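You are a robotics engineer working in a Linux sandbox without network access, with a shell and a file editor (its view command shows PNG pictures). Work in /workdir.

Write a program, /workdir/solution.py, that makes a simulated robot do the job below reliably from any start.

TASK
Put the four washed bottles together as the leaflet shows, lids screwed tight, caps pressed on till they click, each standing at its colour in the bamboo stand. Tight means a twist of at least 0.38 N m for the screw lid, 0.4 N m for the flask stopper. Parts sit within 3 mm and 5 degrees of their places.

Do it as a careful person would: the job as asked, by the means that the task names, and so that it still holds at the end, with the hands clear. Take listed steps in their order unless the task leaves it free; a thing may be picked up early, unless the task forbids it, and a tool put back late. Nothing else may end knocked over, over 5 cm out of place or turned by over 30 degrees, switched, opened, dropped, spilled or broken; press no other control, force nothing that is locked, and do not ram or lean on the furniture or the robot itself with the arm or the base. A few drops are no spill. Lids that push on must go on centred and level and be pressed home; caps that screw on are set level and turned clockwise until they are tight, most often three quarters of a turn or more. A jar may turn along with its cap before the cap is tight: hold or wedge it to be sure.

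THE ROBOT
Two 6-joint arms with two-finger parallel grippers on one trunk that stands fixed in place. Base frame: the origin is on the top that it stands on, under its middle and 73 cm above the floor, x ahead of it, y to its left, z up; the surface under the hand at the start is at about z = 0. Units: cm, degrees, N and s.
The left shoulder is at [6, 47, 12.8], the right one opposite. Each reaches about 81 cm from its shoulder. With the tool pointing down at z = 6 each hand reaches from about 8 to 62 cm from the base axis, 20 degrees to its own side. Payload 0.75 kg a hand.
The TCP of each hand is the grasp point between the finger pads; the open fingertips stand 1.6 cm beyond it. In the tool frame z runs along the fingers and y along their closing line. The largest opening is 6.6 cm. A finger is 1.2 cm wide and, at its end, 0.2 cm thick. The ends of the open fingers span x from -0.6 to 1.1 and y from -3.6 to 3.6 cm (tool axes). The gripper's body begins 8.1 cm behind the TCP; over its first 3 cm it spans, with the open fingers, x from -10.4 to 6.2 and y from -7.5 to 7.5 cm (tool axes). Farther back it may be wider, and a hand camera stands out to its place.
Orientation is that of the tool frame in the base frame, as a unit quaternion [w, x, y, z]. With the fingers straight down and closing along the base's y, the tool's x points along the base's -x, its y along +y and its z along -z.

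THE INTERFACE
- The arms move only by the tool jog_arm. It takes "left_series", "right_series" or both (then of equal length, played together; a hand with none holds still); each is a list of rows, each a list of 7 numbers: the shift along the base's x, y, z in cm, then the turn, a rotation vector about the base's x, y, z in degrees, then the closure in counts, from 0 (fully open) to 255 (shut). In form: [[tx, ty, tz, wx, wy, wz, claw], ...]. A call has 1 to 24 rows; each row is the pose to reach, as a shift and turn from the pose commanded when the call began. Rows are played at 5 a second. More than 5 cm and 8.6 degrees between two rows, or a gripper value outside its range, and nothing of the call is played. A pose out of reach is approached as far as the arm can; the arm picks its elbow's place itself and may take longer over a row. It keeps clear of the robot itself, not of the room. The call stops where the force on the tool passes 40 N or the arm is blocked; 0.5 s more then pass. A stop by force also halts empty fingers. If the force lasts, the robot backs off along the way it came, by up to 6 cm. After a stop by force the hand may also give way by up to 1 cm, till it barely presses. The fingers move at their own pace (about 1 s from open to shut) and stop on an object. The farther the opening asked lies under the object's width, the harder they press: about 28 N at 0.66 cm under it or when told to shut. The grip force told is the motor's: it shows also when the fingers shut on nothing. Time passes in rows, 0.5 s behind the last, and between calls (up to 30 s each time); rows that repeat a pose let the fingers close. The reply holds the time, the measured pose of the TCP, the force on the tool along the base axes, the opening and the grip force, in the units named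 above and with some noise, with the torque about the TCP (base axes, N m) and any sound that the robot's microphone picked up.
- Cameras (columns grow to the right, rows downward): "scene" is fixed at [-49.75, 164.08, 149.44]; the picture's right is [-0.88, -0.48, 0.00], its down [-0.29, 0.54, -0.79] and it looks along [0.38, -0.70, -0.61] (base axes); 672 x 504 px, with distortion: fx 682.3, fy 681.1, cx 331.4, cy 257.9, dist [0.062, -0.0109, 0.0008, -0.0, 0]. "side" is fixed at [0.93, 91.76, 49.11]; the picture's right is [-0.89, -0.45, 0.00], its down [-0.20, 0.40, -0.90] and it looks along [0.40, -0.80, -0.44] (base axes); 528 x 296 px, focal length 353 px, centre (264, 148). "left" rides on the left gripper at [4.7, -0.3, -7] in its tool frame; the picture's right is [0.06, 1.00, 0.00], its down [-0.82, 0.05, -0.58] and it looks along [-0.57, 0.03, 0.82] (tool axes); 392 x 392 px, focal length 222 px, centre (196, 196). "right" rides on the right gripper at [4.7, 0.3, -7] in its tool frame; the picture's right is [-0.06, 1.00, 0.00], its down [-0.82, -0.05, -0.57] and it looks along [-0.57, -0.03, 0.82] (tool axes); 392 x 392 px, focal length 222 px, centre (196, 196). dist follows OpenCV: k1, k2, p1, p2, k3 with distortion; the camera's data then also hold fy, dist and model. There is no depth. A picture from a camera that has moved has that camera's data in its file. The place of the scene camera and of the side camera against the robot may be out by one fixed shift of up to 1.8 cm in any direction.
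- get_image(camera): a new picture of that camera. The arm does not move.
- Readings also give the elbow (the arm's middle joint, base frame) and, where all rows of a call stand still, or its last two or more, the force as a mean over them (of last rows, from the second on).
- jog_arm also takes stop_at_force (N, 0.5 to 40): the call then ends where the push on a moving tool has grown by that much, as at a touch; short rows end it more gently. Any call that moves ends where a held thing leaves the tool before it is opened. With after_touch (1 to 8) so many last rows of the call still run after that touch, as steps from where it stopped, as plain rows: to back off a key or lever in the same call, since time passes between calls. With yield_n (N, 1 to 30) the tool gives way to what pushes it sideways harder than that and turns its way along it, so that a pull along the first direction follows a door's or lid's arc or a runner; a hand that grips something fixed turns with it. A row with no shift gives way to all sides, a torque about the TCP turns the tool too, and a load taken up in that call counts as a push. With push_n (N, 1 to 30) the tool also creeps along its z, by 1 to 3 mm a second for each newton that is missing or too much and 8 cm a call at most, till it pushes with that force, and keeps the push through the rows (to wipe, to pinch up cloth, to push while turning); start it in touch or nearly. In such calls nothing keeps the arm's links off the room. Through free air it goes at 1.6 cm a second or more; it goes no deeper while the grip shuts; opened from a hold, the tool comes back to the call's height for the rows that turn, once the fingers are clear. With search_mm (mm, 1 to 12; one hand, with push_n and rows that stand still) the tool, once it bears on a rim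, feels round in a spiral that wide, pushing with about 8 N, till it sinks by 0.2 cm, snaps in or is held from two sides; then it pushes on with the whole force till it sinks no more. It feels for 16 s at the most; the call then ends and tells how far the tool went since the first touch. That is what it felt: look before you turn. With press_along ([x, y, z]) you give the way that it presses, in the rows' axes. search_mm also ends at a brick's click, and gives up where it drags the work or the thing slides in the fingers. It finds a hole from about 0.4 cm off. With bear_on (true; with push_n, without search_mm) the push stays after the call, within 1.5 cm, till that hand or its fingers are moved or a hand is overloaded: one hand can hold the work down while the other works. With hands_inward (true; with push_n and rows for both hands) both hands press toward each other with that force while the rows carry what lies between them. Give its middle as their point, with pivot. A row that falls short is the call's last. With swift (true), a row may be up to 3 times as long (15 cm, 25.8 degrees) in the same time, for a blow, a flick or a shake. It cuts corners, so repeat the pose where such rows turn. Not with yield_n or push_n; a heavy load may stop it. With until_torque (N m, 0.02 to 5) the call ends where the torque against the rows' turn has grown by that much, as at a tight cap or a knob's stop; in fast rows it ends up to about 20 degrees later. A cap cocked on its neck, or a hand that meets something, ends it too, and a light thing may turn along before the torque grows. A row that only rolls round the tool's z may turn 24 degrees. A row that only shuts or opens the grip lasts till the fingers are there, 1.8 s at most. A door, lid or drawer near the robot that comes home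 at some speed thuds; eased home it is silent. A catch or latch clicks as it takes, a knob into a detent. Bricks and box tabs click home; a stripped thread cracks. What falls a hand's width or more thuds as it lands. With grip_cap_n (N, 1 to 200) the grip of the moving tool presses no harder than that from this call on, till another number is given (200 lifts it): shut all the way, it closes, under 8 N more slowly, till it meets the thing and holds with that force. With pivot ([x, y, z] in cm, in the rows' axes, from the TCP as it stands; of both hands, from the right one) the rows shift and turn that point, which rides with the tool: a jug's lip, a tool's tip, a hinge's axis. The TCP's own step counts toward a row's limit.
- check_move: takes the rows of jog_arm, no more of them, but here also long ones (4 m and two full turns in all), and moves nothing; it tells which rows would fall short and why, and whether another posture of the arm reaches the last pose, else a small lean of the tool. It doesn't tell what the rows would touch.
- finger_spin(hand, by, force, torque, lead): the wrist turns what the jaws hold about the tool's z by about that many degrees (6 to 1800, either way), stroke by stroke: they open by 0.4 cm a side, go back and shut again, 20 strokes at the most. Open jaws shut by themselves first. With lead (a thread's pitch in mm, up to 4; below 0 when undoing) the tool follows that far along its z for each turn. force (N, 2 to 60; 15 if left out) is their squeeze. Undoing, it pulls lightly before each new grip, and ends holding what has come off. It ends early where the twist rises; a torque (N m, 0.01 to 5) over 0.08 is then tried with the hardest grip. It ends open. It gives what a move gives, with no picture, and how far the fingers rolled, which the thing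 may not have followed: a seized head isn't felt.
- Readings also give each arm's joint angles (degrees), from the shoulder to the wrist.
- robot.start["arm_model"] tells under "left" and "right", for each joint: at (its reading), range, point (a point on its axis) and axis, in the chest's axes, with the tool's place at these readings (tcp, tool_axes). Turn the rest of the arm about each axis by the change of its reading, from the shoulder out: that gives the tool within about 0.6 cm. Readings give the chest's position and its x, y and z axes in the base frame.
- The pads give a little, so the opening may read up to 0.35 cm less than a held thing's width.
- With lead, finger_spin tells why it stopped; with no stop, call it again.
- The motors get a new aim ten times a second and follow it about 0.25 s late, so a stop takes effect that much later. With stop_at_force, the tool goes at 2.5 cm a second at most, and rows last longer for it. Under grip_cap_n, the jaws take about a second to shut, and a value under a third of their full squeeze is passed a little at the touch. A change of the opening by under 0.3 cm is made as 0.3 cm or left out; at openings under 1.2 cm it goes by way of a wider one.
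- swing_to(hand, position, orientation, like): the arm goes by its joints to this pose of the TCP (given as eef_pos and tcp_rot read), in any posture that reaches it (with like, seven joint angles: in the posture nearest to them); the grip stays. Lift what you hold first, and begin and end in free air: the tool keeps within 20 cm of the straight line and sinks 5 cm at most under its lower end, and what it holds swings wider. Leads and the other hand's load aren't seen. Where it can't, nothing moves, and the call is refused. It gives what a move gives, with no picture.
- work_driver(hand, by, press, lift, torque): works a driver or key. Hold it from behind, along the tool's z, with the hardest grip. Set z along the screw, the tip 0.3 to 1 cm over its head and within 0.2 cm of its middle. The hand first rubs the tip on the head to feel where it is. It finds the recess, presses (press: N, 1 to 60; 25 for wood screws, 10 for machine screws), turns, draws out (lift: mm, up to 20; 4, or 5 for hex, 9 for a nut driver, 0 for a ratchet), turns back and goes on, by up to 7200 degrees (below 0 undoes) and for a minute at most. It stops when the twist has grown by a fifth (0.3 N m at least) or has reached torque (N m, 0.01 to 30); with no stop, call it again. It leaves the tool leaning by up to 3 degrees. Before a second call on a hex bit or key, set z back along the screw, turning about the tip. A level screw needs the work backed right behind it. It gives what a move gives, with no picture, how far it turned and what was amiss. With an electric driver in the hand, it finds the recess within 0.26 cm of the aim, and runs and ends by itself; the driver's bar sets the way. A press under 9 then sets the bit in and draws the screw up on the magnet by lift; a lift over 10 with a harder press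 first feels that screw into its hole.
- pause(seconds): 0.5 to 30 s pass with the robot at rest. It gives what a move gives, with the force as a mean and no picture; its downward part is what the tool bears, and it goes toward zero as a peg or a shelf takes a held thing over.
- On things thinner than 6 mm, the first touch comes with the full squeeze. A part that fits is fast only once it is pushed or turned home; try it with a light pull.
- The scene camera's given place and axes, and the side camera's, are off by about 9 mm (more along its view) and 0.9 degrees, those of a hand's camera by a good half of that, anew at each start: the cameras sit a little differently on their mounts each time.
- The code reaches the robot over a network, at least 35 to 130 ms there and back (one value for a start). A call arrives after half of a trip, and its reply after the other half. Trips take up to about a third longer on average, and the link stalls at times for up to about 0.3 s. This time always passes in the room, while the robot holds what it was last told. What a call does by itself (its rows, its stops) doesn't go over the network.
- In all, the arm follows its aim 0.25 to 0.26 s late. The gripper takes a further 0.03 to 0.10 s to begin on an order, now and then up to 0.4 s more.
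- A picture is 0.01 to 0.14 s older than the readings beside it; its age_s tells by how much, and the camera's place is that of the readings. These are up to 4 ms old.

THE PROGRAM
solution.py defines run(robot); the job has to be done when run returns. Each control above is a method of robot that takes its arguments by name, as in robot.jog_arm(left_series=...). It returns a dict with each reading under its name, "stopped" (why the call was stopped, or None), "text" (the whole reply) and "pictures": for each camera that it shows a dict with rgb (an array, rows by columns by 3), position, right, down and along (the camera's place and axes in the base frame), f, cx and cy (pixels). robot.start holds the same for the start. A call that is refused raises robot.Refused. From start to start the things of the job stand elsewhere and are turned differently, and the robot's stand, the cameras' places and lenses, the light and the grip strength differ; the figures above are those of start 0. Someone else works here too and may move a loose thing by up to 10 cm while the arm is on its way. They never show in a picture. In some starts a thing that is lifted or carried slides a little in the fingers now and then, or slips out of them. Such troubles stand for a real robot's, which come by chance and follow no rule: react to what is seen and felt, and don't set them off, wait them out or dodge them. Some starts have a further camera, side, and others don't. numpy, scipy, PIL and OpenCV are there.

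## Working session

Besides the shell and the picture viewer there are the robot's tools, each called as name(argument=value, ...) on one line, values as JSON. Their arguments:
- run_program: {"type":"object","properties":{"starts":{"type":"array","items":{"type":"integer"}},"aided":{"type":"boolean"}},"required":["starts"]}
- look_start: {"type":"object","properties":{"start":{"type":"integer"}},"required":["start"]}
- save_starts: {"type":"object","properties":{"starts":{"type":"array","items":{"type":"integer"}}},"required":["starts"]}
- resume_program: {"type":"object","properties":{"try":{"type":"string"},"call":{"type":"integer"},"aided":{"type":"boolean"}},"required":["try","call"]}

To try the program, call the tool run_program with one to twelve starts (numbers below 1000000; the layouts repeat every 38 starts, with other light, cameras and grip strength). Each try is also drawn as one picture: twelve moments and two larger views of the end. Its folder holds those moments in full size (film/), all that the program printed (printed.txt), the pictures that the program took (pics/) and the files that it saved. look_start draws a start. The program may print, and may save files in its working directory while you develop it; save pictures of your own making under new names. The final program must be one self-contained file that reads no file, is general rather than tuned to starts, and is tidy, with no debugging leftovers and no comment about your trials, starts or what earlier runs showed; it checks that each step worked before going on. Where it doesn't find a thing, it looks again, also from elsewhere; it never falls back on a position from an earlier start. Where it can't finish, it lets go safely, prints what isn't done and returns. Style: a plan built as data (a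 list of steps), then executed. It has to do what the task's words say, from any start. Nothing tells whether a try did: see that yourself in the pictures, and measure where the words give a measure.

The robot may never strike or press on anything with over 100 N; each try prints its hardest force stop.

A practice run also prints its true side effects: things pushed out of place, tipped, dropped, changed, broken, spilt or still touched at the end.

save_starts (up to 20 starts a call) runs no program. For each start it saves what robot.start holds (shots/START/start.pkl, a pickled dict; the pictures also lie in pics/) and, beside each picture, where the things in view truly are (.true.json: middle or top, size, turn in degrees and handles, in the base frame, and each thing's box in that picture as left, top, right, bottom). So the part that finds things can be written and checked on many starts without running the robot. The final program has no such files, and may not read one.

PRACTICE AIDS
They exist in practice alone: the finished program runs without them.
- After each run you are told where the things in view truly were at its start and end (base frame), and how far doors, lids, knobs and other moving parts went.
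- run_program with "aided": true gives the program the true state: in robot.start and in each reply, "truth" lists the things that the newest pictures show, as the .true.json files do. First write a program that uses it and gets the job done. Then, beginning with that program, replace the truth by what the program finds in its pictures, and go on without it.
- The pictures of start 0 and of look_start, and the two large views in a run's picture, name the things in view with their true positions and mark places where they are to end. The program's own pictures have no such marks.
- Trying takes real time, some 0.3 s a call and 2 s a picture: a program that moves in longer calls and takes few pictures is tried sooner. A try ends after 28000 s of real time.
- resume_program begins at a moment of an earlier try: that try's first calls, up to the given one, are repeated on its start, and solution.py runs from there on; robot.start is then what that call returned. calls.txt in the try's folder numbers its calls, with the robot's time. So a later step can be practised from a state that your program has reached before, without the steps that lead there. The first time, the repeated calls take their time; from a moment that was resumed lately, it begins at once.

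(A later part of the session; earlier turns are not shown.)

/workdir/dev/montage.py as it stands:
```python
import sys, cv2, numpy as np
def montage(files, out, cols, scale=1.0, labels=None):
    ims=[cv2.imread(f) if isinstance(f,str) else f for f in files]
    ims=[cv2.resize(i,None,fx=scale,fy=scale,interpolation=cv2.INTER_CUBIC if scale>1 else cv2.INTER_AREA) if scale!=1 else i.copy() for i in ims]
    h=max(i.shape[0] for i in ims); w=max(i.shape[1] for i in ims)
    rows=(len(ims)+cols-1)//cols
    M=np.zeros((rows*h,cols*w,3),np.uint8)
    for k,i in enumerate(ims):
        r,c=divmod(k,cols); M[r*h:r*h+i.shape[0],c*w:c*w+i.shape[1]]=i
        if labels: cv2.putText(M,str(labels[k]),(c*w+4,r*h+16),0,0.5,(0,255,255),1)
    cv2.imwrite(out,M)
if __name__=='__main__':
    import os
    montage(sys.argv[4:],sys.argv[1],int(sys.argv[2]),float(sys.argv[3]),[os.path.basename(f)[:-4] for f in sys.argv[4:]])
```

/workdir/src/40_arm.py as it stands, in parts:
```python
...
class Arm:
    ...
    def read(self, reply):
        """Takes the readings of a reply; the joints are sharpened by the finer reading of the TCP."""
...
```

run_program(starts=[67,68,69,70,71,72,73,74,75,76,77,78])

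```text
start 67: the program ran to its end; ended at 1157 s after 798 calls; force stops 0; side effects: none; picture: runs/037_start67/film.png
truly, at the start (base frame, cm): bamboo bottle stand middle [35.3, 10.2, 1.7], turned -91.0 degrees; infuser bottle middle [41.0, 36.6, 8.0], turned -162.0 degrees; fruit basket middle [41.1, -37.4, 4.9], turned 30.0 degrees; pip sieve middle [5.2, 9.6, 1.3], turned -128.0 degrees; mixer bottle middle [46.3, -23.4, 7.5], turned -12.0 degrees; wire mixing ball middle [24.7, 24.0, 1.8], turned -171.0 degrees; strainer middle [39.0, -15.1, 1.3], turned 58.0 degrees; tea flask middle [51.7, 56.8, 8.3], turned 99.0 degrees; tea basket middle [25.8, 13.3, 3.6], turned 162.0 degrees; filter bottle middle [48.3, -13.5, 8.5], turned -61.0 degrees; filter holder middle [17.1, 23.8, 4.1], turned -114.0 degrees; carbon filter middle [45.1, 12.9, 2.6], turned 65.0 degrees; screw lid middle [13.1, -12.5, 2.3], turned -162.0 degrees; spout cap middle [32.0, 33.1, 1.0], turned -121.0 degrees; screw lid middle [30.7, 52.6, 2.2], turned -15.0 degrees; spout cap middle [20.9, 3.9, 1.0], turned 116.0 degrees
truly, at the end (base frame, cm): bamboo bottle stand middle [35.4, 10.2, 1.7], turned -91.0 degrees; infuser bottle middle [35.8, 23.6, 8.8], turned 115.0 degrees; fruit basket middle [35.9, 23.7, 13.2], turned 66.0 degrees; pip sieve middle [35.9, 23.6, 18.3], turned -120.0 degrees; mixer bottle middle [35.6, 14.7, 8.3], turned -133.0 degrees; wire mixing ball middle [34.9, 14.8, 3.0], turned 87.0 degrees; strainer middle [35.7, 14.7, 15.7], turned -41.0 degrees; tea flask middle [35.5, 5.6, 9.1], turned -92.0 degrees; tea basket middle [35.5, 5.7, 14.9], turned 42.0 degrees; filter bottle middle [35.3, -3.4, 9.3], turned -155.0 degrees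; filter holder middle [35.3, -3.4, 14.9], turned 138.0 degrees; carbon filter middle [35.3, -3.3, 18.0], turned 7.0 degrees; screw lid middle [35.8, 23.6, 17.8], turned 86.0 degrees; spout cap middle [35.8, 23.6, 19.6], turned 140.0 degrees; screw lid middle [35.6, 14.7, 16.7], turned 43.0 degrees; flask stopper middle [35.5, 5.6, 17.4], turned -40.0 degrees
ALL DONE 798 1157 cpu 42

start 68: the program ran to its end; ended at 1426 s after 1006 calls; force stops 0; side effects: none; picture: runs/037_start68/film.png
truly, at the start (base frame, cm): bamboo bottle stand middle [39.5, 15.0, 1.7], turned -90.0 degrees; infuser bottle middle [48.7, 39.7, 8.0], turned -105.0 degrees; fruit basket middle [22.4, 5.2, 4.9], turned -83.0 degrees; pip sieve middle [19.2, 11.8, 1.3], turned 86.0 degrees; mixer bottle middle [43.7, -22.7, 7.5], turned -113.0 degrees; wire mixing ball middle [16.9, 33.1, 1.8], turned -101.0 degrees; strainer middle [64.6, -19.5, 1.3], turned 101.0 degrees; tea flask middle [65.2, 51.2, 8.3], turned 27.0 degrees; tea basket middle [21.5, 18.8, 3.6], turned 63.0 degrees; filter bottle middle [56.2, -13.0, 8.5], turned -29.0 degrees; filter holder middle [34.8, 40.9, 4.1], turned -92.0 degrees; carbon filter middle [49.5, 5.1, 2.6], turned 6.0 degrees; screw lid middle [29.8, -16.0, 2.3], turned 112.0 degrees; spout cap middle [23.7, 34.5, 1.0], turned -110.0 degrees; screw lid middle [21.9, 50.2, 2.2], turned 69.0 degrees; spout cap middle [22.7, -3.1, 1.0], turned 82.0 degrees
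truly, at the end (base frame, cm): bamboo bottle stand middle [39.4, 14.9, 1.7], turned -91.0 degrees; infuser bottle middle [39.7, 28.5, 8.8], turned 70.0 degrees; fruit basket middle [39.7, 28.4, 13.1], turned 151.0 degrees; pip sieve middle [39.6, 28.4, 18.3], turned -35.0 degrees; mixer bottle middle [39.6, 19.5, 8.3], turned -111.0 degrees; wire mixing ball middle [39.2, 19.3, 3.0], turned 110.0 degrees; strainer middle [39.6, 19.4, 15.7], turned 95.0 degrees; tea flask middle [39.5, 10.5, 9.1], turned -87.0 degrees; tea basket middle [39.6, 10.5, 14.9], turned 15.0 degrees; filter bottle middle [39.7, 1.4, 9.3], turned -44.0 degrees; filter holder middle [39.7, 1.3, 14.9], turned -172.0 degrees; carbon filter middle [39.6, 1.3, 18.0], turned 18.0 degrees; screw lid middle [39.7, 28.5, 17.8], turned -111.0 degrees; spout cap middle [39.7, 28.5, 19.6], turned -103.0 degrees; screw lid middle [39.6, 19.5, 16.7], turned -140.0 degrees; spout cap middle [39.6, 19.5, 18.4], turned 96.0 degrees
Trouble: the left arm was stopped: stopped in row 7 (left hand): the held thing left the tool; the commanded pose is now the measured one.
ALL DONE 1006 1426 cpu 45

start 69: the program ran to its end; ended at 1182 s after 866 calls; force stops 0; side effects: none; picture: runs/037_start69/film.png
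truly, at the start (base frame, cm): bamboo bottle stand middle [35.4, 4.3, 1.7], turned -100.0 degrees; infuser bottle middle [57.1, 31.5, 8.0], turned 133.0 degrees; fruit basket middle [55.9, -40.3, 4.9], turned 26.0 degrees; pip sieve middle [15.3, 15.2, 1.3], turned 132.0 degrees; mixer bottle middle [52.8, -31.2, 7.5], turned -147.0 degrees; wire mixing ball middle [48.4, 9.5, 1.8], turned 16.0 degrees; strainer middle [43.1, -38.4, 1.3], turned 151.0 degrees; tea flask middle [38.6, 42.9, 8.3], turned -165.0 degrees; tea basket middle [55.1, 39.5, 3.6], turned 102.0 degrees; filter bottle middle [49.9, -20.4, 8.5], turned -121.0 degrees; filter holder middle [46.6, 47.4, 4.1], turned 92.0 degrees; carbon filter middle [39.8, -25.0, 2.6], turned -168.0 degrees; screw lid middle [31.0, -22.9, 2.3], turned 8.0 degrees; spout cap middle [19.2, 27.1, 1.0], turned 166.0 degrees; screw lid middle [42.2, 33.2, 2.2], turned 178.0 degrees; spout cap middle [20.2, 6.0, 1.0], turned -178.0 degrees
truly, at the end (base frame, cm): bamboo bottle stand middle [35.4, 4.3, 1.7], turned -100.0 degrees; infuser bottle middle [38.1, 17.5, 8.8], turned 16.0 degrees; fruit basket middle [38.1, 17.5, 13.2], turned 24.0 degrees; pip sieve middle [38.2, 17.6, 18.3], turned 69.0 degrees; mixer bottle middle [36.4, 8.7, 8.3], turned -164.0 degrees; strainer middle [36.4, 8.8, 15.7], turned 141.0 degrees; tea flask middle [34.9, -0.2, 9.1], turned 80.0 degrees; tea basket middle [34.9, -0.2, 14.9], turned -1.0 degrees; filter bottle middle [33.5, -9.1, 9.3], turned -141.0 degrees; filter holder middle [33.5, -9.0, 14.9], turned -7.0 degrees; carbon filter middle [33.4, -8.9, 18.0], turned 172.0 degrees; screw lid middle [38.1, 17.5, 17.8], turned -97.0 degrees; spout cap middle [38.1, 17.5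, 19.6], turned -179.0 degrees; screw lid middle [36.4, 8.7, 16.7], turned 7.0 degrees; spout cap middle [36.4, 8.7, 18.4], turned -158.0 degrees; flask stopper middle [34.9, -0.2, 17.4], turned -128.0 degrees
Trouble: the filter bottle slipped out of the fingers.
ALL DONE 866 1182 cpu 42

start 70: the program ran to its end; ended at 1171 s after 828 calls; force stops 0; side effects: none; picture: runs/037_start70/film.png
truly, at the start (base frame, cm): bamboo bottle stand middle [42.2, 8.4, 1.7], turned -82.0 degrees; infuser bottle middle [52.5, 43.0, 8.0], turned -39.0 degrees; fruit basket middle [42.9, -33.3, 4.9], turned 8.0 degrees; pip sieve middle [17.4, 18.3, 1.3], turned -103.0 degrees; mixer bottle middle [62.0, -24.4, 7.5], turned 5.0 degrees; wire mixing ball middle [15.1, 8.1, 1.8], turned -96.0 degrees; strainer middle [12.2, -19.1, 1.3], turned -83.0 degrees; tea flask middle [39.1, 40.0, 8.3], turned -172.0 degrees; tea basket middle [10.2, 29.8, 3.6], turned -3.0 degrees; filter bottle middle [44.4, -25.1, 8.5], turned -89.0 degrees; filter holder middle [30.8, 47.8, 4.1], turned -27.0 degrees; carbon filter middle [30.4, 0.3, 2.6], turned 8.0 degrees; screw lid middle [32.9, -23.5, 2.3], turned 56.0 degrees; spout cap middle [28.7, 27.0, 1.0], turned 61.0 degrees; screw lid middle [30.3, 38.9, 2.2], turned -108.0 degrees; spout cap middle [24.2, -4.7, 1.0], turned -106.0 degrees
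truly, at the end (base frame, cm): bamboo bottle stand middle [42.2, 8.4, 1.7], turned -82.0 degrees; infuser bottle middle [40.5, 21.8, 8.8], turned -145.0 degrees; fruit basket middle [40.5, 21.7, 13.1], turned 25.0 degrees; mixer bottle middle [42.0, 12.9, 8.3], turned -104.0 degrees; wire mixing ball middle [41.5, 12.5, 3.0], turned -162.0 degrees; strainer middle [42.0, 12.8, 15.7], turned 169.0 degrees; tea flask middle [43.3, 4.0, 9.1], turned 74.0 degrees; filter bottle middle [44.5, -5.0, 9.3], turned -122.0 degrees; filter holder middle [44.5, -5.0, 14.9], turned -137.0 degrees; screw lid middle [40.5, 21.8, 17.8], turned -49.0 degrees; spout cap middle [40.5, 21.8, 19.6], turned 97.0 degrees; screw lid middle [42.0, 12.9, 16.7], turned -4.0 degrees; spout cap middle [42.0, 12.9, 18.4], turned -79.0 degrees; flask stopper middle [43.3, 4.0, 17.4], turned -43.0 degrees; flask cup middle [43.3, 4.0, 17.7], turned 11.0 degrees; screw lid middle [44.5, -5.0, 18.8], turned -53.0 degrees
ALL DONE 828 1171 cpu 41

start 71: the program ran to its end; ended at 1105 s after 798 calls; force stops 0; side effects: none; picture: runs/037_start71/film.png
truly, at the start (base frame, cm): bamboo bottle stand middle [38.5, 12.7, 1.7], turned -91.0 degrees; infuser bottle middle [47.7, 45.1, 8.0], turned 48.0 degrees; fruit basket middle [25.4, 11.4, 4.9], turned 115.0 degrees; pip sieve middle [28.8, 23.5, 1.3], turned 56.0 degrees; mixer bottle middle [65.8, -22.8, 7.5], turned -104.0 degrees; wire mixing ball middle [49.1, 15.5, 1.8], turned -77.0 degrees; strainer middle [54.2, -30.3, 1.3], turned 89.0 degrees; tea flask middle [35.5, 39.9, 8.3], turned -65.0 degrees; tea basket middle [17.8, 30.2, 3.6], turned -129.0 degrees; filter bottle middle [51.0, -7.5, 8.5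], turned -88.0 degrees; filter holder middle [26.5, 56.1, 4.1], turned -48.0 degrees; carbon filter middle [52.9, -16.0, 2.6], turned -140.0 degrees; screw lid middle [34.8, -15.7, 2.3], turned -92.0 degrees; spout cap middle [16.5, 37.0, 1.0], turned -37.0 degrees; screw lid middle [26.0, 44.0, 2.2], turned -110.0 degrees; spout cap middle [23.2, 2.4, 1.0], turned 48.0 degrees
truly, at the end (base frame, cm): bamboo bottle stand middle [38.5, 12.7, 1.7], turned -91.0 degrees; infuser bottle middle [39.0, 26.2, 8.8], turned -21.0 degrees; fruit basket middle [38.9, 26.2, 13.2], turned 106.0 degrees; pip sieve middle [38.9, 26.3, 18.3], turned 29.0 degrees; mixer bottle middle [38.8, 17.1, 8.3], turned -89.0 degrees; wire mixing ball middle [38.3, 16.8, 3.0], turned -168.0 degrees; strainer middle [38.9, 17.1, 15.7], turned 108.0 degrees; tea flask middle [38.9, 8.1, 9.1], turned -176.0 degrees; tea basket middle [38.8, 8.1, 14.9], turned 159.0 degrees; filter bottle middle [38.6, -0.9, 9.3], turned -131.0 degrees; filter holder middle [38.6, -1.0, 14.9], turned 173.0 degrees; screw lid middle [39.0, 26.2, 17.8], turned 152.0 degrees; spout cap middle [39.0, 26.2, 19.6], turned -18.0 degrees; screw lid middle [38.8, 17.1, 16.7], turned 59.0 degrees; spout cap middle [38.8, 17.1, 18.4], turned 74.0 degrees; flask stopper middle [38.9, 8.1, 17.4], turned -175.0 degrees
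ALL DONE 798 1105 cpu 42

start 72: the program ran to its end; ended at 1166 s after 868 calls; force stops 0; side effects: none; picture: runs/037_start72/film.png
truly, at the start (base frame, cm): bamboo bottle stand middle [37.6, -1.3, 1.7], turned -90.0 degrees; infuser bottle middle [52.2, 26.8, 8.0], turned -45.0 degrees; fruit basket middle [27.1, -37.1, 4.9], turned 58.0 degrees; pip sieve middle [41.9, -28.4, 1.3], turned 173.0 degrees; mixer bottle middle [65.2, -36.9, 7.5], turned -6.0 degrees; wire mixing ball middle [15.8, 15.3, 1.8], turned -72.0 degrees; strainer middle [50.0, -44.4, 1.3], turned 140.0 degrees; tea flask middle [58.2, 36.2, 8.3], turned -115.0 degrees; tea basket middle [42.0, 23.8, 3.6], turned -15.0 degrees; filter bottle middle [56.0, -30.8, 8.5], turned 7.0 degrees; filter holder middle [16.1, 7.6, 4.1], turned -65.0 degrees; carbon filter middle [17.3, -54.9, 2.6], turned -31.0 degrees; screw lid middle [18.2, -25.0, 2.3], turned 167.0 degrees; spout cap middle [22.8, 9.7, 1.0], turned 17.0 degrees; screw lid middle [23.2, 25.8, 2.2], turned 66.0 degrees; spout cap middle [14.7, -4.7, 1.0], turned 105.0 degrees
truly, at the end (base frame, cm): bamboo bottle stand middle [37.6, -1.3, 1.7], turned -90.0 degrees; infuser bottle middle [38.0, 12.2, 8.8], turned -133.0 degrees; fruit basket middle [38.0, 12.2, 13.1], turned 63.0 degrees; pip sieve middle [37.9, 12.2, 18.3], turned 141.0 degrees; mixer bottle middle [38.1, 3.3, 8.3], turned -45.0 degrees; wire mixing ball middle [37.8, 2.8, 3.1], turned -79.0 degrees; strainer middle [38.2, 3.3, 15.7], turned 111.0 degrees; tea flask middle [37.8, -5.8, 9.1], turned 160.0 degrees; tea basket middle [37.8, -5.8, 14.9], turned -81.0 degrees; filter bottle middle [37.8, -14.8, 9.3], turned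 0.0 degrees; filter holder middle [37.8, -14.8, 14.9], turned -136.0 degrees; carbon filter middle [37.7, -14.8, 18.0], turned 92.0 degrees; screw lid middle [38.0, 12.2, 17.8], turned 40.0 degrees; spout cap middle [38.0, 12.2, 19.6], turned 30.0 degrees; screw lid middle [38.1, 3.3, 16.7], turned -105.0 degrees; spout cap middle [38.1, 3.3, 18.4], turned 164.0 degrees
Trouble: the tea flask slipped out of the fingers.
ALL DONE 868 1166 cpu 42

start 73: the program ran to its end; ended at 1307 s after 994 calls; force stops 0; side effects: none; picture: runs/037_start73/film.png
truly, at the start (base frame, cm): bamboo bottle stand middle [38.0, 6.2, 1.7], turned -89.0 degrees; infuser bottle middle [53.0, 33.7, 8.0], turned -44.0 degrees; fruit basket middle [36.0, -33.3, 4.9], turned -139.0 degrees; pip sieve middle [44.3, 30.9, 1.3], turned 80.0 degrees; mixer bottle middle [47.3, -32.2, 7.5], turned 17.0 degrees; wire mixing ball middle [27.8, 2.8, 1.8], turned -127.0 degrees; strainer middle [54.8, -44.7, 1.3], turned -16.0 degrees; tea flask middle [45.0, 51.7, 8.3], turned 49.0 degrees; tea basket middle [19.1, 3.1, 3.6], turned -55.0 degrees; filter bottle middle [45.1, -20.3, 8.5], turned -36.0 degrees; filter holder middle [26.8, 11.1, 4.1], turned -42.0 degrees; carbon filter middle [48.0, -0.5, 2.6], turned 11.0 degrees; screw lid middle [22.6, -23.4, 2.3], turned -45.0 degrees; spout cap middle [17.3, 28.9, 1.0], turned 85.0 degrees; screw lid middle [22.8, 38.1, 2.2], turned -131.0 degrees; spout cap middle [20.2, -5.3, 1.0], turned 9.0 degrees
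truly, at the end (base frame, cm): bamboo bottle stand middle [38.0, 6.2, 1.7], turned -89.0 degrees; infuser bottle middle [38.0, 19.6, 8.8], turned -110.0 degrees; fruit basket middle [38.0, 19.6, 13.2], turned -108.0 degrees; pip sieve middle [38.0, 19.6, 18.3], turned 26.0 degrees; mixer bottle middle [38.1, 10.7, 8.3], turned -17.0 degrees; wire mixing ball middle [37.7, 10.3, 3.0], turned 175.0 degrees; tea flask middle [38.4, 1.8, 9.1], turned 93.0 degrees; tea basket middle [38.5, 1.8, 14.9], turned 66.0 degrees; filter bottle middle [38.6, -7.4, 9.3], turned -43.0 degrees; filter holder middle [38.5, -7.3, 14.9], turned -90.0 degrees; carbon filter middle [38.5, -7.4, 18.0], turned -70.0 degrees; screw lid middle [38.0, 19.6, 17.8], turned -143.0 degrees; spout cap middle [38.0, 19.6, 19.6], turned 96.0 degrees; screw lid middle [38.1, 10.7, 16.7], turned 50.0 degrees; spout cap middle [38.1, 10.7, 18.4], turned 28.0 degrees; flask stopper middle [38.4, 1.8, 17.4], turned -17.0 degrees
Trouble: the green lid does not go in.
ALL DONE 994 1306 cpu 44

start 74: the program ran to its end; ended at 1100 s after 805 calls; force stops 0; side effects: none; picture: runs/037_start74/film.png
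truly, at the start (base frame, cm): bamboo bottle stand middle [38.2, 5.7, 1.7], turned -89.0 degrees; infuser bottle middle [42.2, 29.8, 8.0], turned 135.0 degrees; fruit basket middle [48.3, -11.6, 4.9], turned -84.0 degrees; pip sieve middle [21.9, 17.4, 1.3], turned -45.0 degrees; mixer bottle middle [47.9, -39.8, 7.5], turned -165.0 degrees; wire mixing ball middle [48.1, 11.2, 1.8], turned 87.0 degrees; strainer middle [27.2, -44.8, 1.3], turned 102.0 degrees; tea flask middle [40.2, 39.0, 8.3], turned 83.0 degrees; tea basket middle [65.6, 45.2, 3.6], turned 58.0 degrees; filter bottle middle [51.5, -26.4, 8.5], turned 115.0 degrees; filter holder middle [33.1, 50.0, 4.1], turned -119.0 degrees; carbon filter middle [38.2, -35.8, 2.6], turned 44.0 degrees; screw lid middle [32.1, -23.6, 2.3], turned 131.0 degrees; spout cap middle [24.5, 27.3, 1.0], turned 48.0 degrees; screw lid middle [33.3, 29.4, 2.2], turned -86.0 degrees; spout cap middle [28.3, 1.1, 1.0], turned -74.0 degrees
truly, at the end (base frame, cm): bamboo bottle stand middle [38.2, 5.6, 1.7], turned -89.0 degrees; infuser bottle middle [38.2, 19.1, 8.8], turned 71.0 degrees; fruit basket middle [38.2, 19.1, 13.2], turned -51.0 degrees; pip sieve middle [38.3, 19.1, 18.3], turned -75.0 degrees; mixer bottle middle [38.5, 10.1, 8.3], turned 113.0 degrees; wire mixing ball middle [38.0, 10.7, 3.0], turned -47.0 degrees; strainer middle [38.6, 10.1, 15.7], turned 83.0 degrees; tea flask middle [38.7, 1.2, 9.1], turned -39.0 degrees; tea basket middle [38.7, 1.1, 14.9], turned -80.0 degrees; filter bottle middle [38.7, -7.9, 9.3], turned 97.0 degrees; filter holder middle [38.7, -7.9, 14.9], turned 135.0 degrees; carbon filter middle [38.7, -8.0, 18.0], turned 18.0 degrees; screw lid middle [38.2,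 19.1, 17.8], turned 52.0 degrees; spout cap middle [38.2, 19.1, 19.6], turned 55.0 degrees; screw lid middle [38.5, 10.1, 16.7], turned 127.0 degrees; spout cap middle [38.5, 10.1, 18.4], turned -60.0 degrees
ALL DONE 805 1100 cpu 41

start 75: the program ran to its end; ended at 1162 s after 892 calls; force stops 0; side effects: none; picture: runs/037_start75/film.png
truly, at the start (base frame, cm): bamboo bottle stand middle [39.4, -4.8, 1.7], turned -85.0 degrees; infuser bottle middle [46.8, 22.4, 8.0], turned -119.0 degrees; fruit basket middle [35.4, -52.8, 4.9], turned 139.0 degrees; pip sieve middle [27.9, -7.1, 1.3], turned -148.0 degrees; mixer bottle middle [41.9, -44.7, 7.5], turned 178.0 degrees; wire mixing ball middle [30.2, 32.1, 1.8], turned -40.0 degrees; strainer middle [53.6, -40.0, 1.3], turned -97.0 degrees; tea flask middle [48.7, 37.2, 8.3], turned -80.0 degrees; tea basket middle [24.9, 23.6, 3.6], turned 104.0 degrees; filter bottle middle [33.0, -32.4, 8.5], turned 3.0 degrees; filter holder middle [37.3, 49.4, 4.1], turned 9.0 degrees; carbon filter middle [42.8, -32.0, 2.6], turned 89.0 degrees; screw lid middle [25.3, -33.4, 2.3], turned -5.0 degrees; spout cap middle [38.4, 21.6, 1.0], turned 71.0 degrees; screw lid middle [15.0, 19.2, 2.2], turned 99.0 degrees; spout cap middle [18.5, -0.6, 1.0], turned 72.0 degrees
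truly, at the end (base frame, cm): bamboo bottle stand middle [39.4, -4.8, 1.7], turned -85.0 degrees; infuser bottle middle [38.7, 8.7, 8.8], turned 99.0 degrees; fruit basket middle [38.7, 8.7, 13.2], turned 103.0 degrees; pip sieve middle [38.8, 8.6, 18.3], turned 102.0 degrees; mixer bottle middle [39.4, -0.4, 8.3], turned 170.0 degrees; wire mixing ball middle [39.7, 0.2, 3.0], turned -176.0 degrees; strainer middle [39.4, -0.5, 15.7], turned -133.0 degrees; tea flask middle [40.1, -9.4, 9.1], turned 122.0 degrees; tea basket middle [40.2, -9.4, 14.9], turned -33.0 degrees; filter bottle middle [40.8, -18.3, 9.3], turned -17.0 degrees; filter holder middle [40.8, -18.2, 14.9], turned -116.0 degrees; carbon filter middle [40.8, -18.2, 18.0], turned 75.0 degrees; screw lid middle [38.7, 8.7, 17.8], turned -126.0 degrees; spout cap middle [38.7, 8.7, 19.6], turned 59.0 degrees; screw lid middle [39.4, -0.4, 16.7], turned -27.0 degrees; spout cap middle [39.4, -0.4, 18.4], turned 50.0 degrees
ALL DONE 892 1162 cpu 42

start 76: the program ran to its end; ended at 1351 s after 1036 calls; force stops 0; side effects: none; picture: runs/037_start76/film.png
truly, at the start (base frame, cm): bamboo bottle stand middle [42.9, 5.3, 1.7], turned 83.0 degrees; infuser bottle middle [47.3, 30.8, 8.0], turned -159.0 degrees; fruit basket middle [21.5, -33.9, 4.9], turned 70.0 degrees; pip sieve middle [29.1, 12.2, 1.3], turned 6.0 degrees; mixer bottle middle [46.7, -32.9, 7.5], turned -81.0 degrees; wire mixing ball middle [23.7, 1.7, 1.8], turned -16.0 degrees; strainer middle [9.5, -20.5, 1.3], turned -157.0 degrees; tea flask middle [53.7, 40.6, 8.3], turned -115.0 degrees; tea basket middle [52.0, 50.9, 3.6], turned -179.0 degrees; filter bottle middle [69.4, -23.3,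 8.5], turned 56.0 degrees; filter holder middle [42.2, 45.3, 4.1], turned -38.0 degrees; carbon filter middle [45.1, -42.2, 2.6], turned 30.0 degrees; screw lid middle [33.1, -33.7, 2.3], turned 72.0 degrees; spout cap middle [28.5, 28.2, 1.0], turned -81.0 degrees; screw lid middle [38.4, 30.8, 2.2], turned 118.0 degrees; spout cap middle [29.3, -4.3, 1.0], turned 77.0 degrees
truly, at the end (base frame, cm): bamboo bottle stand middle [42.9, 5.3, 1.7], turned 83.0 degrees; infuser bottle middle [40.9, -8.1, 8.8], turned 86.0 degrees; fruit basket middle [40.9, -8.0, 13.2], turned -19.0 degrees; mixer bottle middle [42.0, 0.9, 8.3], turned -112.0 degrees; wire mixing ball middle [42.3, 0.3, 3.0], turned 99.0 degrees; strainer middle [42.0, 0.9, 15.7], turned 110.0 degrees; tea flask middle [43.3, 9.8, 9.1], turned 132.0 degrees; tea basket middle [43.3, 9.9, 14.9], turned 55.0 degrees; filter bottle middle [44.3, 18.8, 9.3], turned 107.0 degrees; filter holder middle [44.4, 18.7, 14.9], turned -116.0 degrees; carbon filter middle [44.4, 18.7, 18.0], turned 86.0 degrees; screw lid middle [40.9, -8.1, 17.8], turned -79.0 degrees; spout cap middle [40.9, -8.1, 19.6], turned -100.0 degrees; screw lid middle [42.0, 0.9, 16.7], turned -73.0 degrees; spout cap middle [42.0, 0.9, 18.4], turned 64.0 degrees; flask stopper middle [43.3, 9.8, 17.4], turned -44.0 degrees
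Trouble: the blue cap does not go in.
ALL DONE 1036 1351 cpu 48

start 77: the program ran to its end; ended at 1020 s after 765 calls; force stops 0; side effects: none; picture: runs/037_start77/film.png
truly, at the start (base frame, cm): bamboo bottle stand middle [39.6, 17.2, 1.7], turned -91.0 degrees; infuser bottle middle [40.5, 44.5, 8.0], turned 59.0 degrees; fruit basket middle [21.4, -32.3, 4.9], turned 63.0 degrees; pip sieve middle [28.8, 18.2, 1.3], turned -147.0 degrees; mixer bottle middle [41.8, -21.2, 7.5], turned -119.0 degrees; wire mixing ball middle [27.3, 30.9, 1.8], turned -50.0 degrees; strainer middle [10.4, -8.8, 1.3], turned 143.0 degrees; tea flask middle [56.1, 43.2, 8.3], turned -11.0 degrees; tea basket middle [20.6, 18.9, 3.6], turned 139.0 degrees; filter bottle middle [58.1, -13.5, 8.5], turned 45.0 degrees; filter holder middle [31.3, 41.0, 4.1], turned 179.0 degrees; carbon filter middle [30.0, -5.7, 2.6], turned -32.0 degrees; screw lid middle [29.9, -13.9, 2.3], turned -102.0 degrees; spout cap middle [13.0, 35.7, 1.0], turned -50.0 degrees; screw lid middle [31.0, 50.6, 2.2], turned -60.0 degrees; spout cap middle [29.2, 6.4, 1.0], turned -18.0 degrees
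truly, at the end (base frame, cm): bamboo bottle stand middle [39.7, 17.2, 1.7], turned -91.0 degrees; infuser bottle middle [40.2, 30.6, 8.8], turned -45.0 degrees; fruit basket middle [40.2, 30.7, 13.2], turned 53.0 degrees; pip sieve middle [40.2, 30.7, 18.3], turned 154.0 degrees; mixer bottle middle [40.2, 21.7, 8.3], turned 156.0 degrees; strainer middle [40.2, 21.6, 15.7], turned 97.0 degrees; tea flask middle [40.0, 12.6, 9.1], turned -177.0 degrees; tea basket middle [40.0, 12.7, 14.9], turned 30.0 degrees; filter bottle middle [39.9, 3.6, 9.3], turned 24.0 degrees; filter holder middle [39.8, 3.6, 14.9], turned 94.0 degrees; carbon filter middle [39.8, 3.5, 18.0], turned -62.0 degrees; screw lid middle [40.2, 30.6, 17.8], turned 123.0 degrees; spout cap middle [40.2, 30.6, 19.6], turned -19.0 degrees; screw lid middle [40.2, 21.7, 16.7], turned 18.0 degrees; spout cap middle [40.2, 21.7, 18.4], turned 19.0 degrees; flask stopper middle [40.0, 12.6, 17.4], turned -137.0 degrees
ALL DONE 765 1020 cpu 41

start 78: the program ran to its end; ended at 1246 s after 899 calls; force stops 0; side effects: none; picture: runs/037_start78/film.png
truly, at the start (base frame, cm): bamboo bottle stand middle [37.2, 3.9, 1.7], turned -94.0 degrees; infuser bottle middle [67.8, 33.7, 8.0], turned -96.0 degrees; fruit basket middle [59.9, -28.4, 4.9], turned 108.0 degrees; pip sieve middle [25.5, 11.2, 1.3], turned 95.0 degrees; mixer bottle middle [42.1, -36.3, 7.5], turned -22.0 degrees; wire mixing ball middle [20.8, 18.7, 1.8], turned 79.0 degrees; strainer middle [29.5, -34.8, 1.3], turned 176.0 degrees; tea flask middle [20.1, 38.6, 8.3], turned -157.0 degrees; tea basket middle [47.2, 29.3, 3.6], turned -90.0 degrees; filter bottle middle [40.5, -24.2, 8.5], turned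 -94.0 degrees; filter holder middle [57.4, 33.9, 4.1], turned 173.0 degrees; carbon filter middle [48.2, -16.1, 2.6], turned 34.0 degrees; screw lid middle [31.5, -22.1, 2.3], turned 77.0 degrees; spout cap middle [27.8, 22.4, 1.0], turned -107.0 degrees; screw lid middle [32.8, 33.2, 2.2], turned -87.0 degrees; spout cap middle [20.6, 2.1, 1.0], turned 46.0 degrees
truly, at the end (base frame, cm): bamboo bottle stand middle [37.0, 3.9, 1.7], turned -95.0 degrees; infuser bottle middle [38.3, 17.3, 8.8], turned -161.0 degrees; fruit basket middle [38.4, 17.3, 13.2], turned 153.0 degrees; pip sieve middle [38.4, 17.3, 18.3], turned 76.0 degrees; mixer bottle middle [37.6, 8.4, 8.3], turned -48.0 degrees; strainer middle [37.6, 8.3, 15.7], turned 137.0 degrees; tea flask middle [36.9, -0.6, 9.1], turned 137.0 degrees; tea basket middle [37.0, -0.6, 14.9], turned -165.0 degrees; filter bottle middle [36.4, -9.7, 9.3], turned -114.0 degrees; filter holder middle [36.3, -9.7, 14.9], turned 88.0 degrees; carbon filter middle [36.3, -9.6, 18.0], turned 9.0 degrees; screw lid middle [38.3, 17.3, 17.8], turned 20.0 degrees; spout cap middle [38.3, 17.3, 19.6], turned 170.0 degrees; screw lid middle [37.6, 8.4, 16.7], turned 97.0 degrees; spout cap middle [37.6, 8.4, 18.4], turned 67.0 degrees; flask stopper middle [36.9, -0.6, 17.4], turned 58.0 degrees
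ALL DONE 899 1246 cpu 43
```

```bash
cd /workdir; cat > dev/v2.py <<'E'
import sys,glob,re
for run in sorted(glob.glob(f'/workdir/runs/{sys.argv[1]}_start*'),key=lambda p:int(p.split('start')[1])):
    N=open(run+'/notes.txt').read()
    tw=[max(map(float,re.findall(r'twist \S+ (\S+)',b))or[0],default=0) for b in re.split('STEP',N) if 'twist' in b]
    print(run.split('start')[1],'tw',tw,'rounds',len(re.findall(r'twist 9.60',N)),'snaps',len(re.findall('snap|click',N)),'thuds',len(re.findall('thud',N)),'lowers',len(re.findall(' lower ',N)),'searches',len(re.findall('search',N.split('== state 00')[-1])))
E
python3 dev/v2.py 037; ls runs/037_start67/film | tr '\n' ' '
for s in 73 76; do echo "== $s"; grep -B24 -A1 TROUBLE runs/037_start$s/notes.txt | cut -c1-110; done
```

```text
67 tw [0.68, 0.84, 0.7, 0.72] rounds 5 snaps 4 thuds 1 lowers 32 searches 1
68 tw [0.68, 0.73, 0.73, 0.78] rounds 8 snaps 4 thuds 1 lowers 33 searches 1
69 tw [0.87, 0.75, 0.67, 0.72] rounds 6 snaps 4 thuds 1 lowers 32 searches 1
70 tw [0.78, 0.67, 0.74, 0.83] rounds 4 snaps 4 thuds 1 lowers 33 searches 0
71 tw [0.78, 0.74, 0.7, 0.7] rounds 4 snaps 4 thuds 1 lowers 32 searches 0
72 tw [0.69, 0.89, 0.76, 0.91] rounds 4 snaps 4 thuds 1 lowers 31 searches 1
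73 tw [0.77, 0.75, 0.73, 0.73] rounds 5 snaps 4 thuds 1 lowers 56 searches 1
74 tw [0.94, 0.71, 0.77, 0.85] rounds 5 snaps 4 thuds 1 lowers 33 searches 1
75 tw [0.76, 1.0, 0.68, 0.81] rounds 4 snaps 4 thuds 1 lowers 32 searches 0
76 tw [0.82, 0.74, 0.82, 0.82] rounds 4 snaps 4 thuds 1 lowers 48 searches 2
77 tw [0.67, 0.82, 0.71, 0.69] rounds 4 snaps 4 thuds 1 lowers 31 searches 0
78 tw [0.75, 0.68, 0.75, 0.77] rounds 8 snaps 4 thuds 1 lowers 31 searches 1
00_0s.png 01_40s.png 02_93s.png 03_134s.png 04_187s.png 05_290s.png 06_399s.png 07_611s.png 08_718s.png 09_839s.png 10_1035s.png 11_1157s.png == 73
 639  873.4 plan green lid 6.82 left 47.00 None
 641  878.0 measure green lid [0.07 -0.06 0.05] 0.63 120.23 0.74 
 644  880.6 measure green lid [-0.03 0.03 0.05] 0.40 77.57 0.63 
 645  882.5 gripped green lid 5.42 5.60 [0.05 0.11 -0.24]
 647  883.9 held green lid [0.05 -0.01 0.03] [0.26 1.56 -0.27] 0.78 
 649  888.8 held green lid [0.00 0.00 0.00] [0.02 0.05 -0.02] 0.72 
 649  888.8 measure pip sieve [-0.13 0.14 0.11] 0.37 64.29 0.70 
 655  894.2 held green lid [0.12 -0.03 -0.09] [0.19 1.04 -0.22] 0.70 
 655  894.2 measure infuser bottle [0.10 -0.05 0.05] 0.42 26.05 0.51 
 657  896.6 lower green lid [0.22 -0.22 1.00] [-1.30 -0.10 10.90]
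 662  901.8 lower green lid [0.26 -0.24 0.99] [-0.40 2.00 13.10]
 668  907.6 lower green lid [0.12 -0.25 0.92] [1.60 0.60 10.90]
 672  911.8 lower green lid [0.17 -0.21 0.94] [-1.60 -1.20 13.50]
 676  915.8 lower green lid [0.28 -0.16 0.91] [-0.90 1.50 13.60]
 680  920.0 lower green lid [0.34 -0.21 0.94] [-0.80 0.50 15.80]
 686  925.7 lower green lid [0.14 -0.31 0.88] [0.20 -0.50 13.20]
 692  931.5 lower green lid [0.17 -0.03 0.90] [-1.40 0.70 13.60]
 698  937.1 lower green lid [0.19 -0.18 0.94] [0.30 -0.90 11.30]
 703  942.3 lower green lid [0.22 -0.29 0.92] [-1.70 -0.60 15.50]
 708  947.4 lower green lid [0.46 -0.19 0.88] [2.20 0.20 12.50]
 714  953.3 lower green lid [0.25 -0.11 0.92] [-1.90 2.30 12.30]
 720  959.0 lower green lid [0.10 -0.13 0.93] [1.60 -1.90 12.60]
 726  965.1 lower green lid [0.34 -0.22 1.02] [-0.10 1.80 13.00]
 731  970.3 lower green lid [0.11 -0.28 0.97] [0.80 -1.70 13.30]
 731  970.3 TROUBLE the green lid does not go in
 736  979.1 held green lid [-0.06 0.02 -0.05] [0.31 8.22 -0.33] 0.92 
== 76
 875 1168.7 plan blue cap 3.63 left 24.00 None
 878 1172.7 measure blue cap [0.05 -0.07 -0.02] 0.77 56.97 1.00 
 881 1175.1 measure blue cap [0.01 0.01 0.05] 0.70 66.58 0.91 
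 882 1176.4 gripped blue cap 2.98 3.10 [0.13 0.05 -0.04]
 884 1177.8 held blue cap [-0.12 -0.00 -0.02] [0.01 -0.37 -0.00] 0.98 
 886 1180.8 held blue cap [0.01 0.00 -0.00] [-0.02 -0.03 0.01] 0.96 
 886 1180.8 measure blue lid [0.04 -0.13 -0.06] 0.49 73.17 0.64 
 889 1182.9 held blue cap [0.01 -0.00 -0.01] [-0.01 0.20 0.00] 0.96 
 889 1182.9 measure blue lid [-0.04 0.03 0.01] 0.49 50.88 0.61 
 891 1185.2 lower blue cap [-0.03 0.04 0.92] [7.20 -8.50 6.50]
 894 1188.7 lower blue cap [0.03 -0.06 0.95] [6.00 -7.20 8.40]
 900 1194.3 lower blue cap [0.05 0.02 1.05] [6.80 -7.30 5.30]
 903 1197.8 lower blue cap [0.02 -0.04 0.93] [6.20 -8.40 5.40]
 906 1201.1 lower blue cap [0.10 0.05 0.90] [6.20 -8.00 5.80]
 910 1205.6 lower blue cap [0.09 0.02 0.91] [5.80 -6.30 7.60]
 914 1209.9 lower blue cap [-0.03 -0.06 0.91] [6.10 -8.40 7.10]
 918 1214.2 lower blue cap [0.03 0.01 1.09] [5.90 -7.70 7.80]
 921 1217.4 lower blue cap [0.10 -0.00 0.88] [4.70 -5.30 5.00]
 926 1222.5 lower blue cap [0.00 0.04 1.23] [6.30 -7.00 8.80]
 932 1227.9 lower blue cap [0.01 0.00 0.90] [5.30 -6.00 8.80]
 938 1233.7 lower blue cap [-0.07 0.01 1.20] [4.80 -6.30 9.30]
 944 1239.1 lower blue cap [-0.08 0.08 0.86] [6.30 -8.60 6.00]
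 950 1245.1 lower blue cap [-0.01 -0.03 1.23] [5.90 -8.60 7.00]
 952 1247.6 lower blue cap [0.05 -0.10 1.25] [4.70 -7.20 11.20]
 952 1247.6 TROUBLE the blue cap does not go in
 956 1253.2 held blue cap [-0.04 -0.01 -0.07] [0.01 -0.94 -0.00] 0.86 
```

```bash
cd /workdir; python3 dev/montage.py /tmp/m.png 3 0.85 runs/037_start73/dbg/0649_measure.jpg runs/037_start73/dbg/0655_held.jpg runs/037_start73/dbg/0655_measure.jpg runs/037_start76/dbg/0886_measure.jpg runs/037_start76/dbg/0889_held.jpg runs/037_start76/dbg/0889_measure.jpg; for s in 73 76; do echo "== $s"; grep -A26 TROUBLE runs/037_start$s/notes.txt | cut -c1-100 | tail -25; done
```

```text
== 73
 738  982.5 set down green lid [22.64 -23.42 0.13] 0.45
 742  985.9 measure green lid [-0.06 -0.11 0.11] 0.50 138.58 0.81 
 744  989.7 measure stand [-0.24 0.07 -0.06] 0.69 76.76 0.83 
 747  996.1 search green lid [22.48 -23.36 0.00] [0.00 0.00 1.00] 0.49
 747  996.1 plan green lid 3.25 right 8.00 [26.00 1.00 0.00]
 749  999.1 measure green lid [0.06 -0.06 0.01] 0.53 95.28 0.66 
 752 1001.9 measure green lid [0.01 0.03 0.06] 0.45 98.72 0.61 
 753 1003.5 gripped green lid 5.40 5.60 [-0.10 0.11 -0.07]
 755 1004.9 held green lid [-0.05 -0.00 -0.04] [0.18 0.30 -0.02] 0.73 
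 757 1007.7 held green lid [-0.00 -0.00 0.00] [0.03 -0.01 -0.00] 0.71 
 759 1010.2 set down green lid [26.02 1.07 0.52] 0.31
 762 1013.0 measure green lid [0.08 0.59 -0.04] 0.53 100.39 0.69 
 762 1013.0 plan green lid 0.17 left 8.00 None
 765 1022.6 measure green lid [0.05 -0.10 0.00] 0.51 85.87 0.59 
 768 1025.4 measure green lid [0.06 -0.08 0.05] 0.39 81.42 0.49 
 769 1027.0 gripped green lid 5.42 5.60 [-0.17 0.01 -0.23]
 771 1028.4 held green lid [0.08 0.01 0.00] [0.12 0.85 -0.02] 0.66 
 773 1032.2 held green lid [0.02 0.00 -0.01] [0.04 0.18 -0.01] 0.65 
 773 1032.2 measure infuser bottle [0.09 -0.04 0.02] 0.50 36.96 0.64 
 777 1035.7 held green lid [0.04 -0.01 -0.03] [-0.01 0.21 0.00] 0.60 
 777 1035.7 measure infuser bottle [-0.00 -0.01 -0.01] 0.53 39.37 0.60 
 779 1038.1 lower green lid [0.11 0.13 0.29] [2.10 -0.70 3.00]
 780 1039.1 set on [0.12 0.05 -0.77]
 783 1041.7 measure infuser bottle [0.20 0.06 0.02] 0.56 36.26 0.74 
 783 1041.7 inspect green lid [-0.10 0.02 0.04] 0.67 0.46 0.57 
== 76
 958 1255.6 set down blue cap [28.75 -4.56 0.38] 0.64
 961 1258.3 measure blue cap [0.01 -0.12 0.02] 0.75 52.72 0.94 
 965 1263.0 measure stand [-0.15 0.14 0.04] 0.67 74.19 0.92 
 967 1264.5 wedge 0.25 0.59 0.05 0.13 0.18 0.03 -0.00 0.09 0.10 0.10 0.09 0.05 [0.63 0.31 -0.00]
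 970 1272.5 search blue cap [28.69 -4.60 0.00] [0.00 0.00 1.00] 0.78
 970 1272.5 plan blue cap 4.32 right 32.00 None
 973 1276.5 measure blue cap [0.12 0.08 0.05] 0.77 49.27 0.90 
 977 1279.8 measure blue cap [-0.01 0.02 0.04] 0.71 65.99 0.92 
 978 1281.1 gripped blue cap 2.95 3.10 [0.02 -0.05 -0.01]
 980 1282.5 held blue cap [-0.07 -0.01 -0.01] [0.02 -0.15 -0.01] 1.00 
 982 1285.7 held blue cap [0.03 0.02 -0.05] [0.01 -0.11 -0.01] 0.96 
 982 1285.7 measure blue lid [0.01 -0.09 0.06] 0.46 70.49 0.62 
 985 1287.6 held blue cap [0.00 0.00 -0.00] [-0.01 0.16 0.00] 0.82 
 985 1287.6 measure blue lid [-0.05 0.06 -0.01] 0.46 53.14 0.61 
 986 1289.1 lower blue cap [0.04 -0.04 0.87] [6.70 8.60 4.70]
 992 1295.0 lower blue cap [0.02 0.03 0.09] [0.70 0.90 2.60]
 993 1295.8 lower blue cap [-0.02 0.04 0.06] [6.90 8.80 2.40]
 994 1297.1 press blue cap 8 [0.18 0.19 -1.29] [4.10 4.70 9.40]
   ! 995 None heard: snap
 995 1298.5 press blue cap 14 [0.19 0.26 -1.41] [2.10 3.50 15.90]
1000 1303.8 measure blue lid [-0.03 -0.03 0.08] 0.49 48.66 0.61 
1000 1303.8 inspect blue cap [0.10 0.13 0.07] 2.23 0.50 0.75 
== state 22 call 1000 cpu 47
1000 1303.8 STEP green cap
1000 1303.8 plan green cap 7.42 left 47.00 None
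```

View /tmp/m.png

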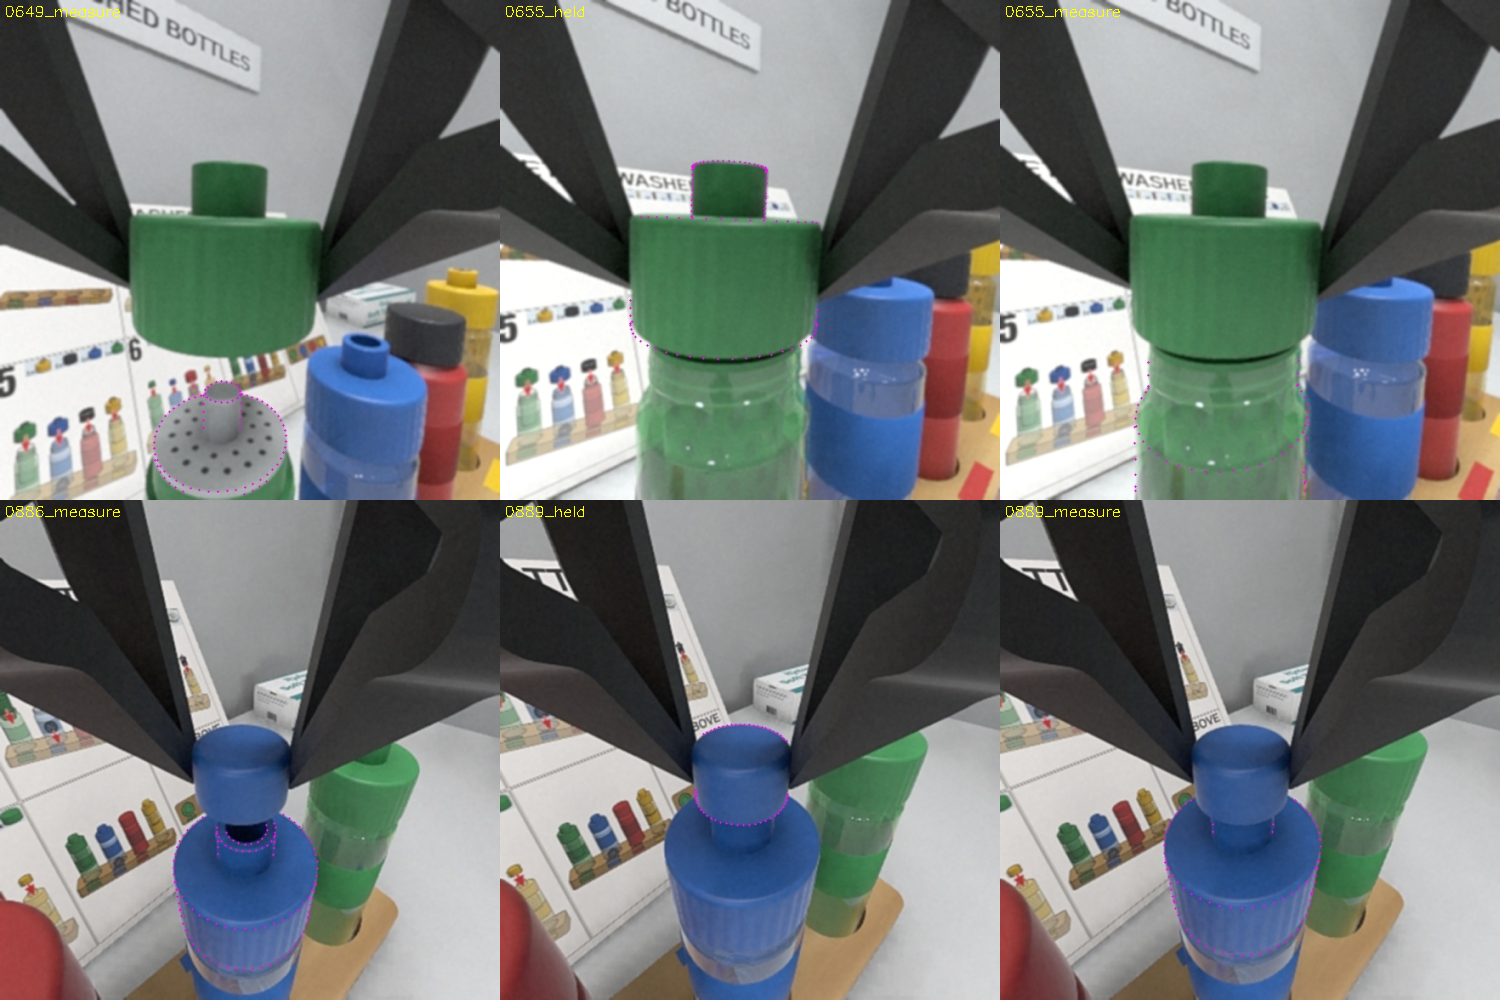

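```bash
cd /workdir; python3 - <<'E'
import cv2,glob
im=cv2.imread('runs/037_start67/film.png'); print(im.shape); im=cv2.imread(sorted(glob.glob('runs/037_start67/film/*'))[-1]); print(im.shape)
E
cat > dev/ends.py <<'E'
import cv2,glob,sys,numpy as np
T=[]
for run in sorted(glob.glob(f'/workdir/runs/{sys.argv[1]}_start*'),key=lambda p:int(p.split('start')[1])):
    im=cv2.imread(sorted(glob.glob(run+'/film/*'))[-1]); h=cv2.cvtColor(im,cv2.COLOR_BGR2HSV)
    m=((h[...,1]>130)&(h[...,2]>60)&((h[...,0]<5)|(h[...,0]>174))).astype(np.uint8); n,l,s,c=cv2.connectedComponentsWithStats(cv2.dilate(m,np.ones((3,3))))
    H,W=im.shape[:2]; k=1+np.argmax(s[1:,4]*np.exp(-((c[1:]-[W/2,H/2])**2).sum(1)/(W/4)**2)); x,y=c[k].astype(int); r=W//8
    x=min(max(x,r),W-r); y=min(max(y,r),H-r)
    t=cv2.resize(im[y-int(r*.75):y+int(r*.75),x-r:x+r],(380,285),interpolation=cv2.INTER_CUBIC); cv2.putText(t,run.split('start')[1],(4,20),0,.7,(0,255,255),2); T.append(t)
while len(T)%4: T.append(T[0]*0)
cv2.imwrite('/tmp/m.png',np.vstack([np.hstack(T[i:i+4]) for i in range(0,len(T),4)]))
E
python3 dev/ends.py 037
```

```text
(1000, 1280, 3)
(400, 640, 3)
```

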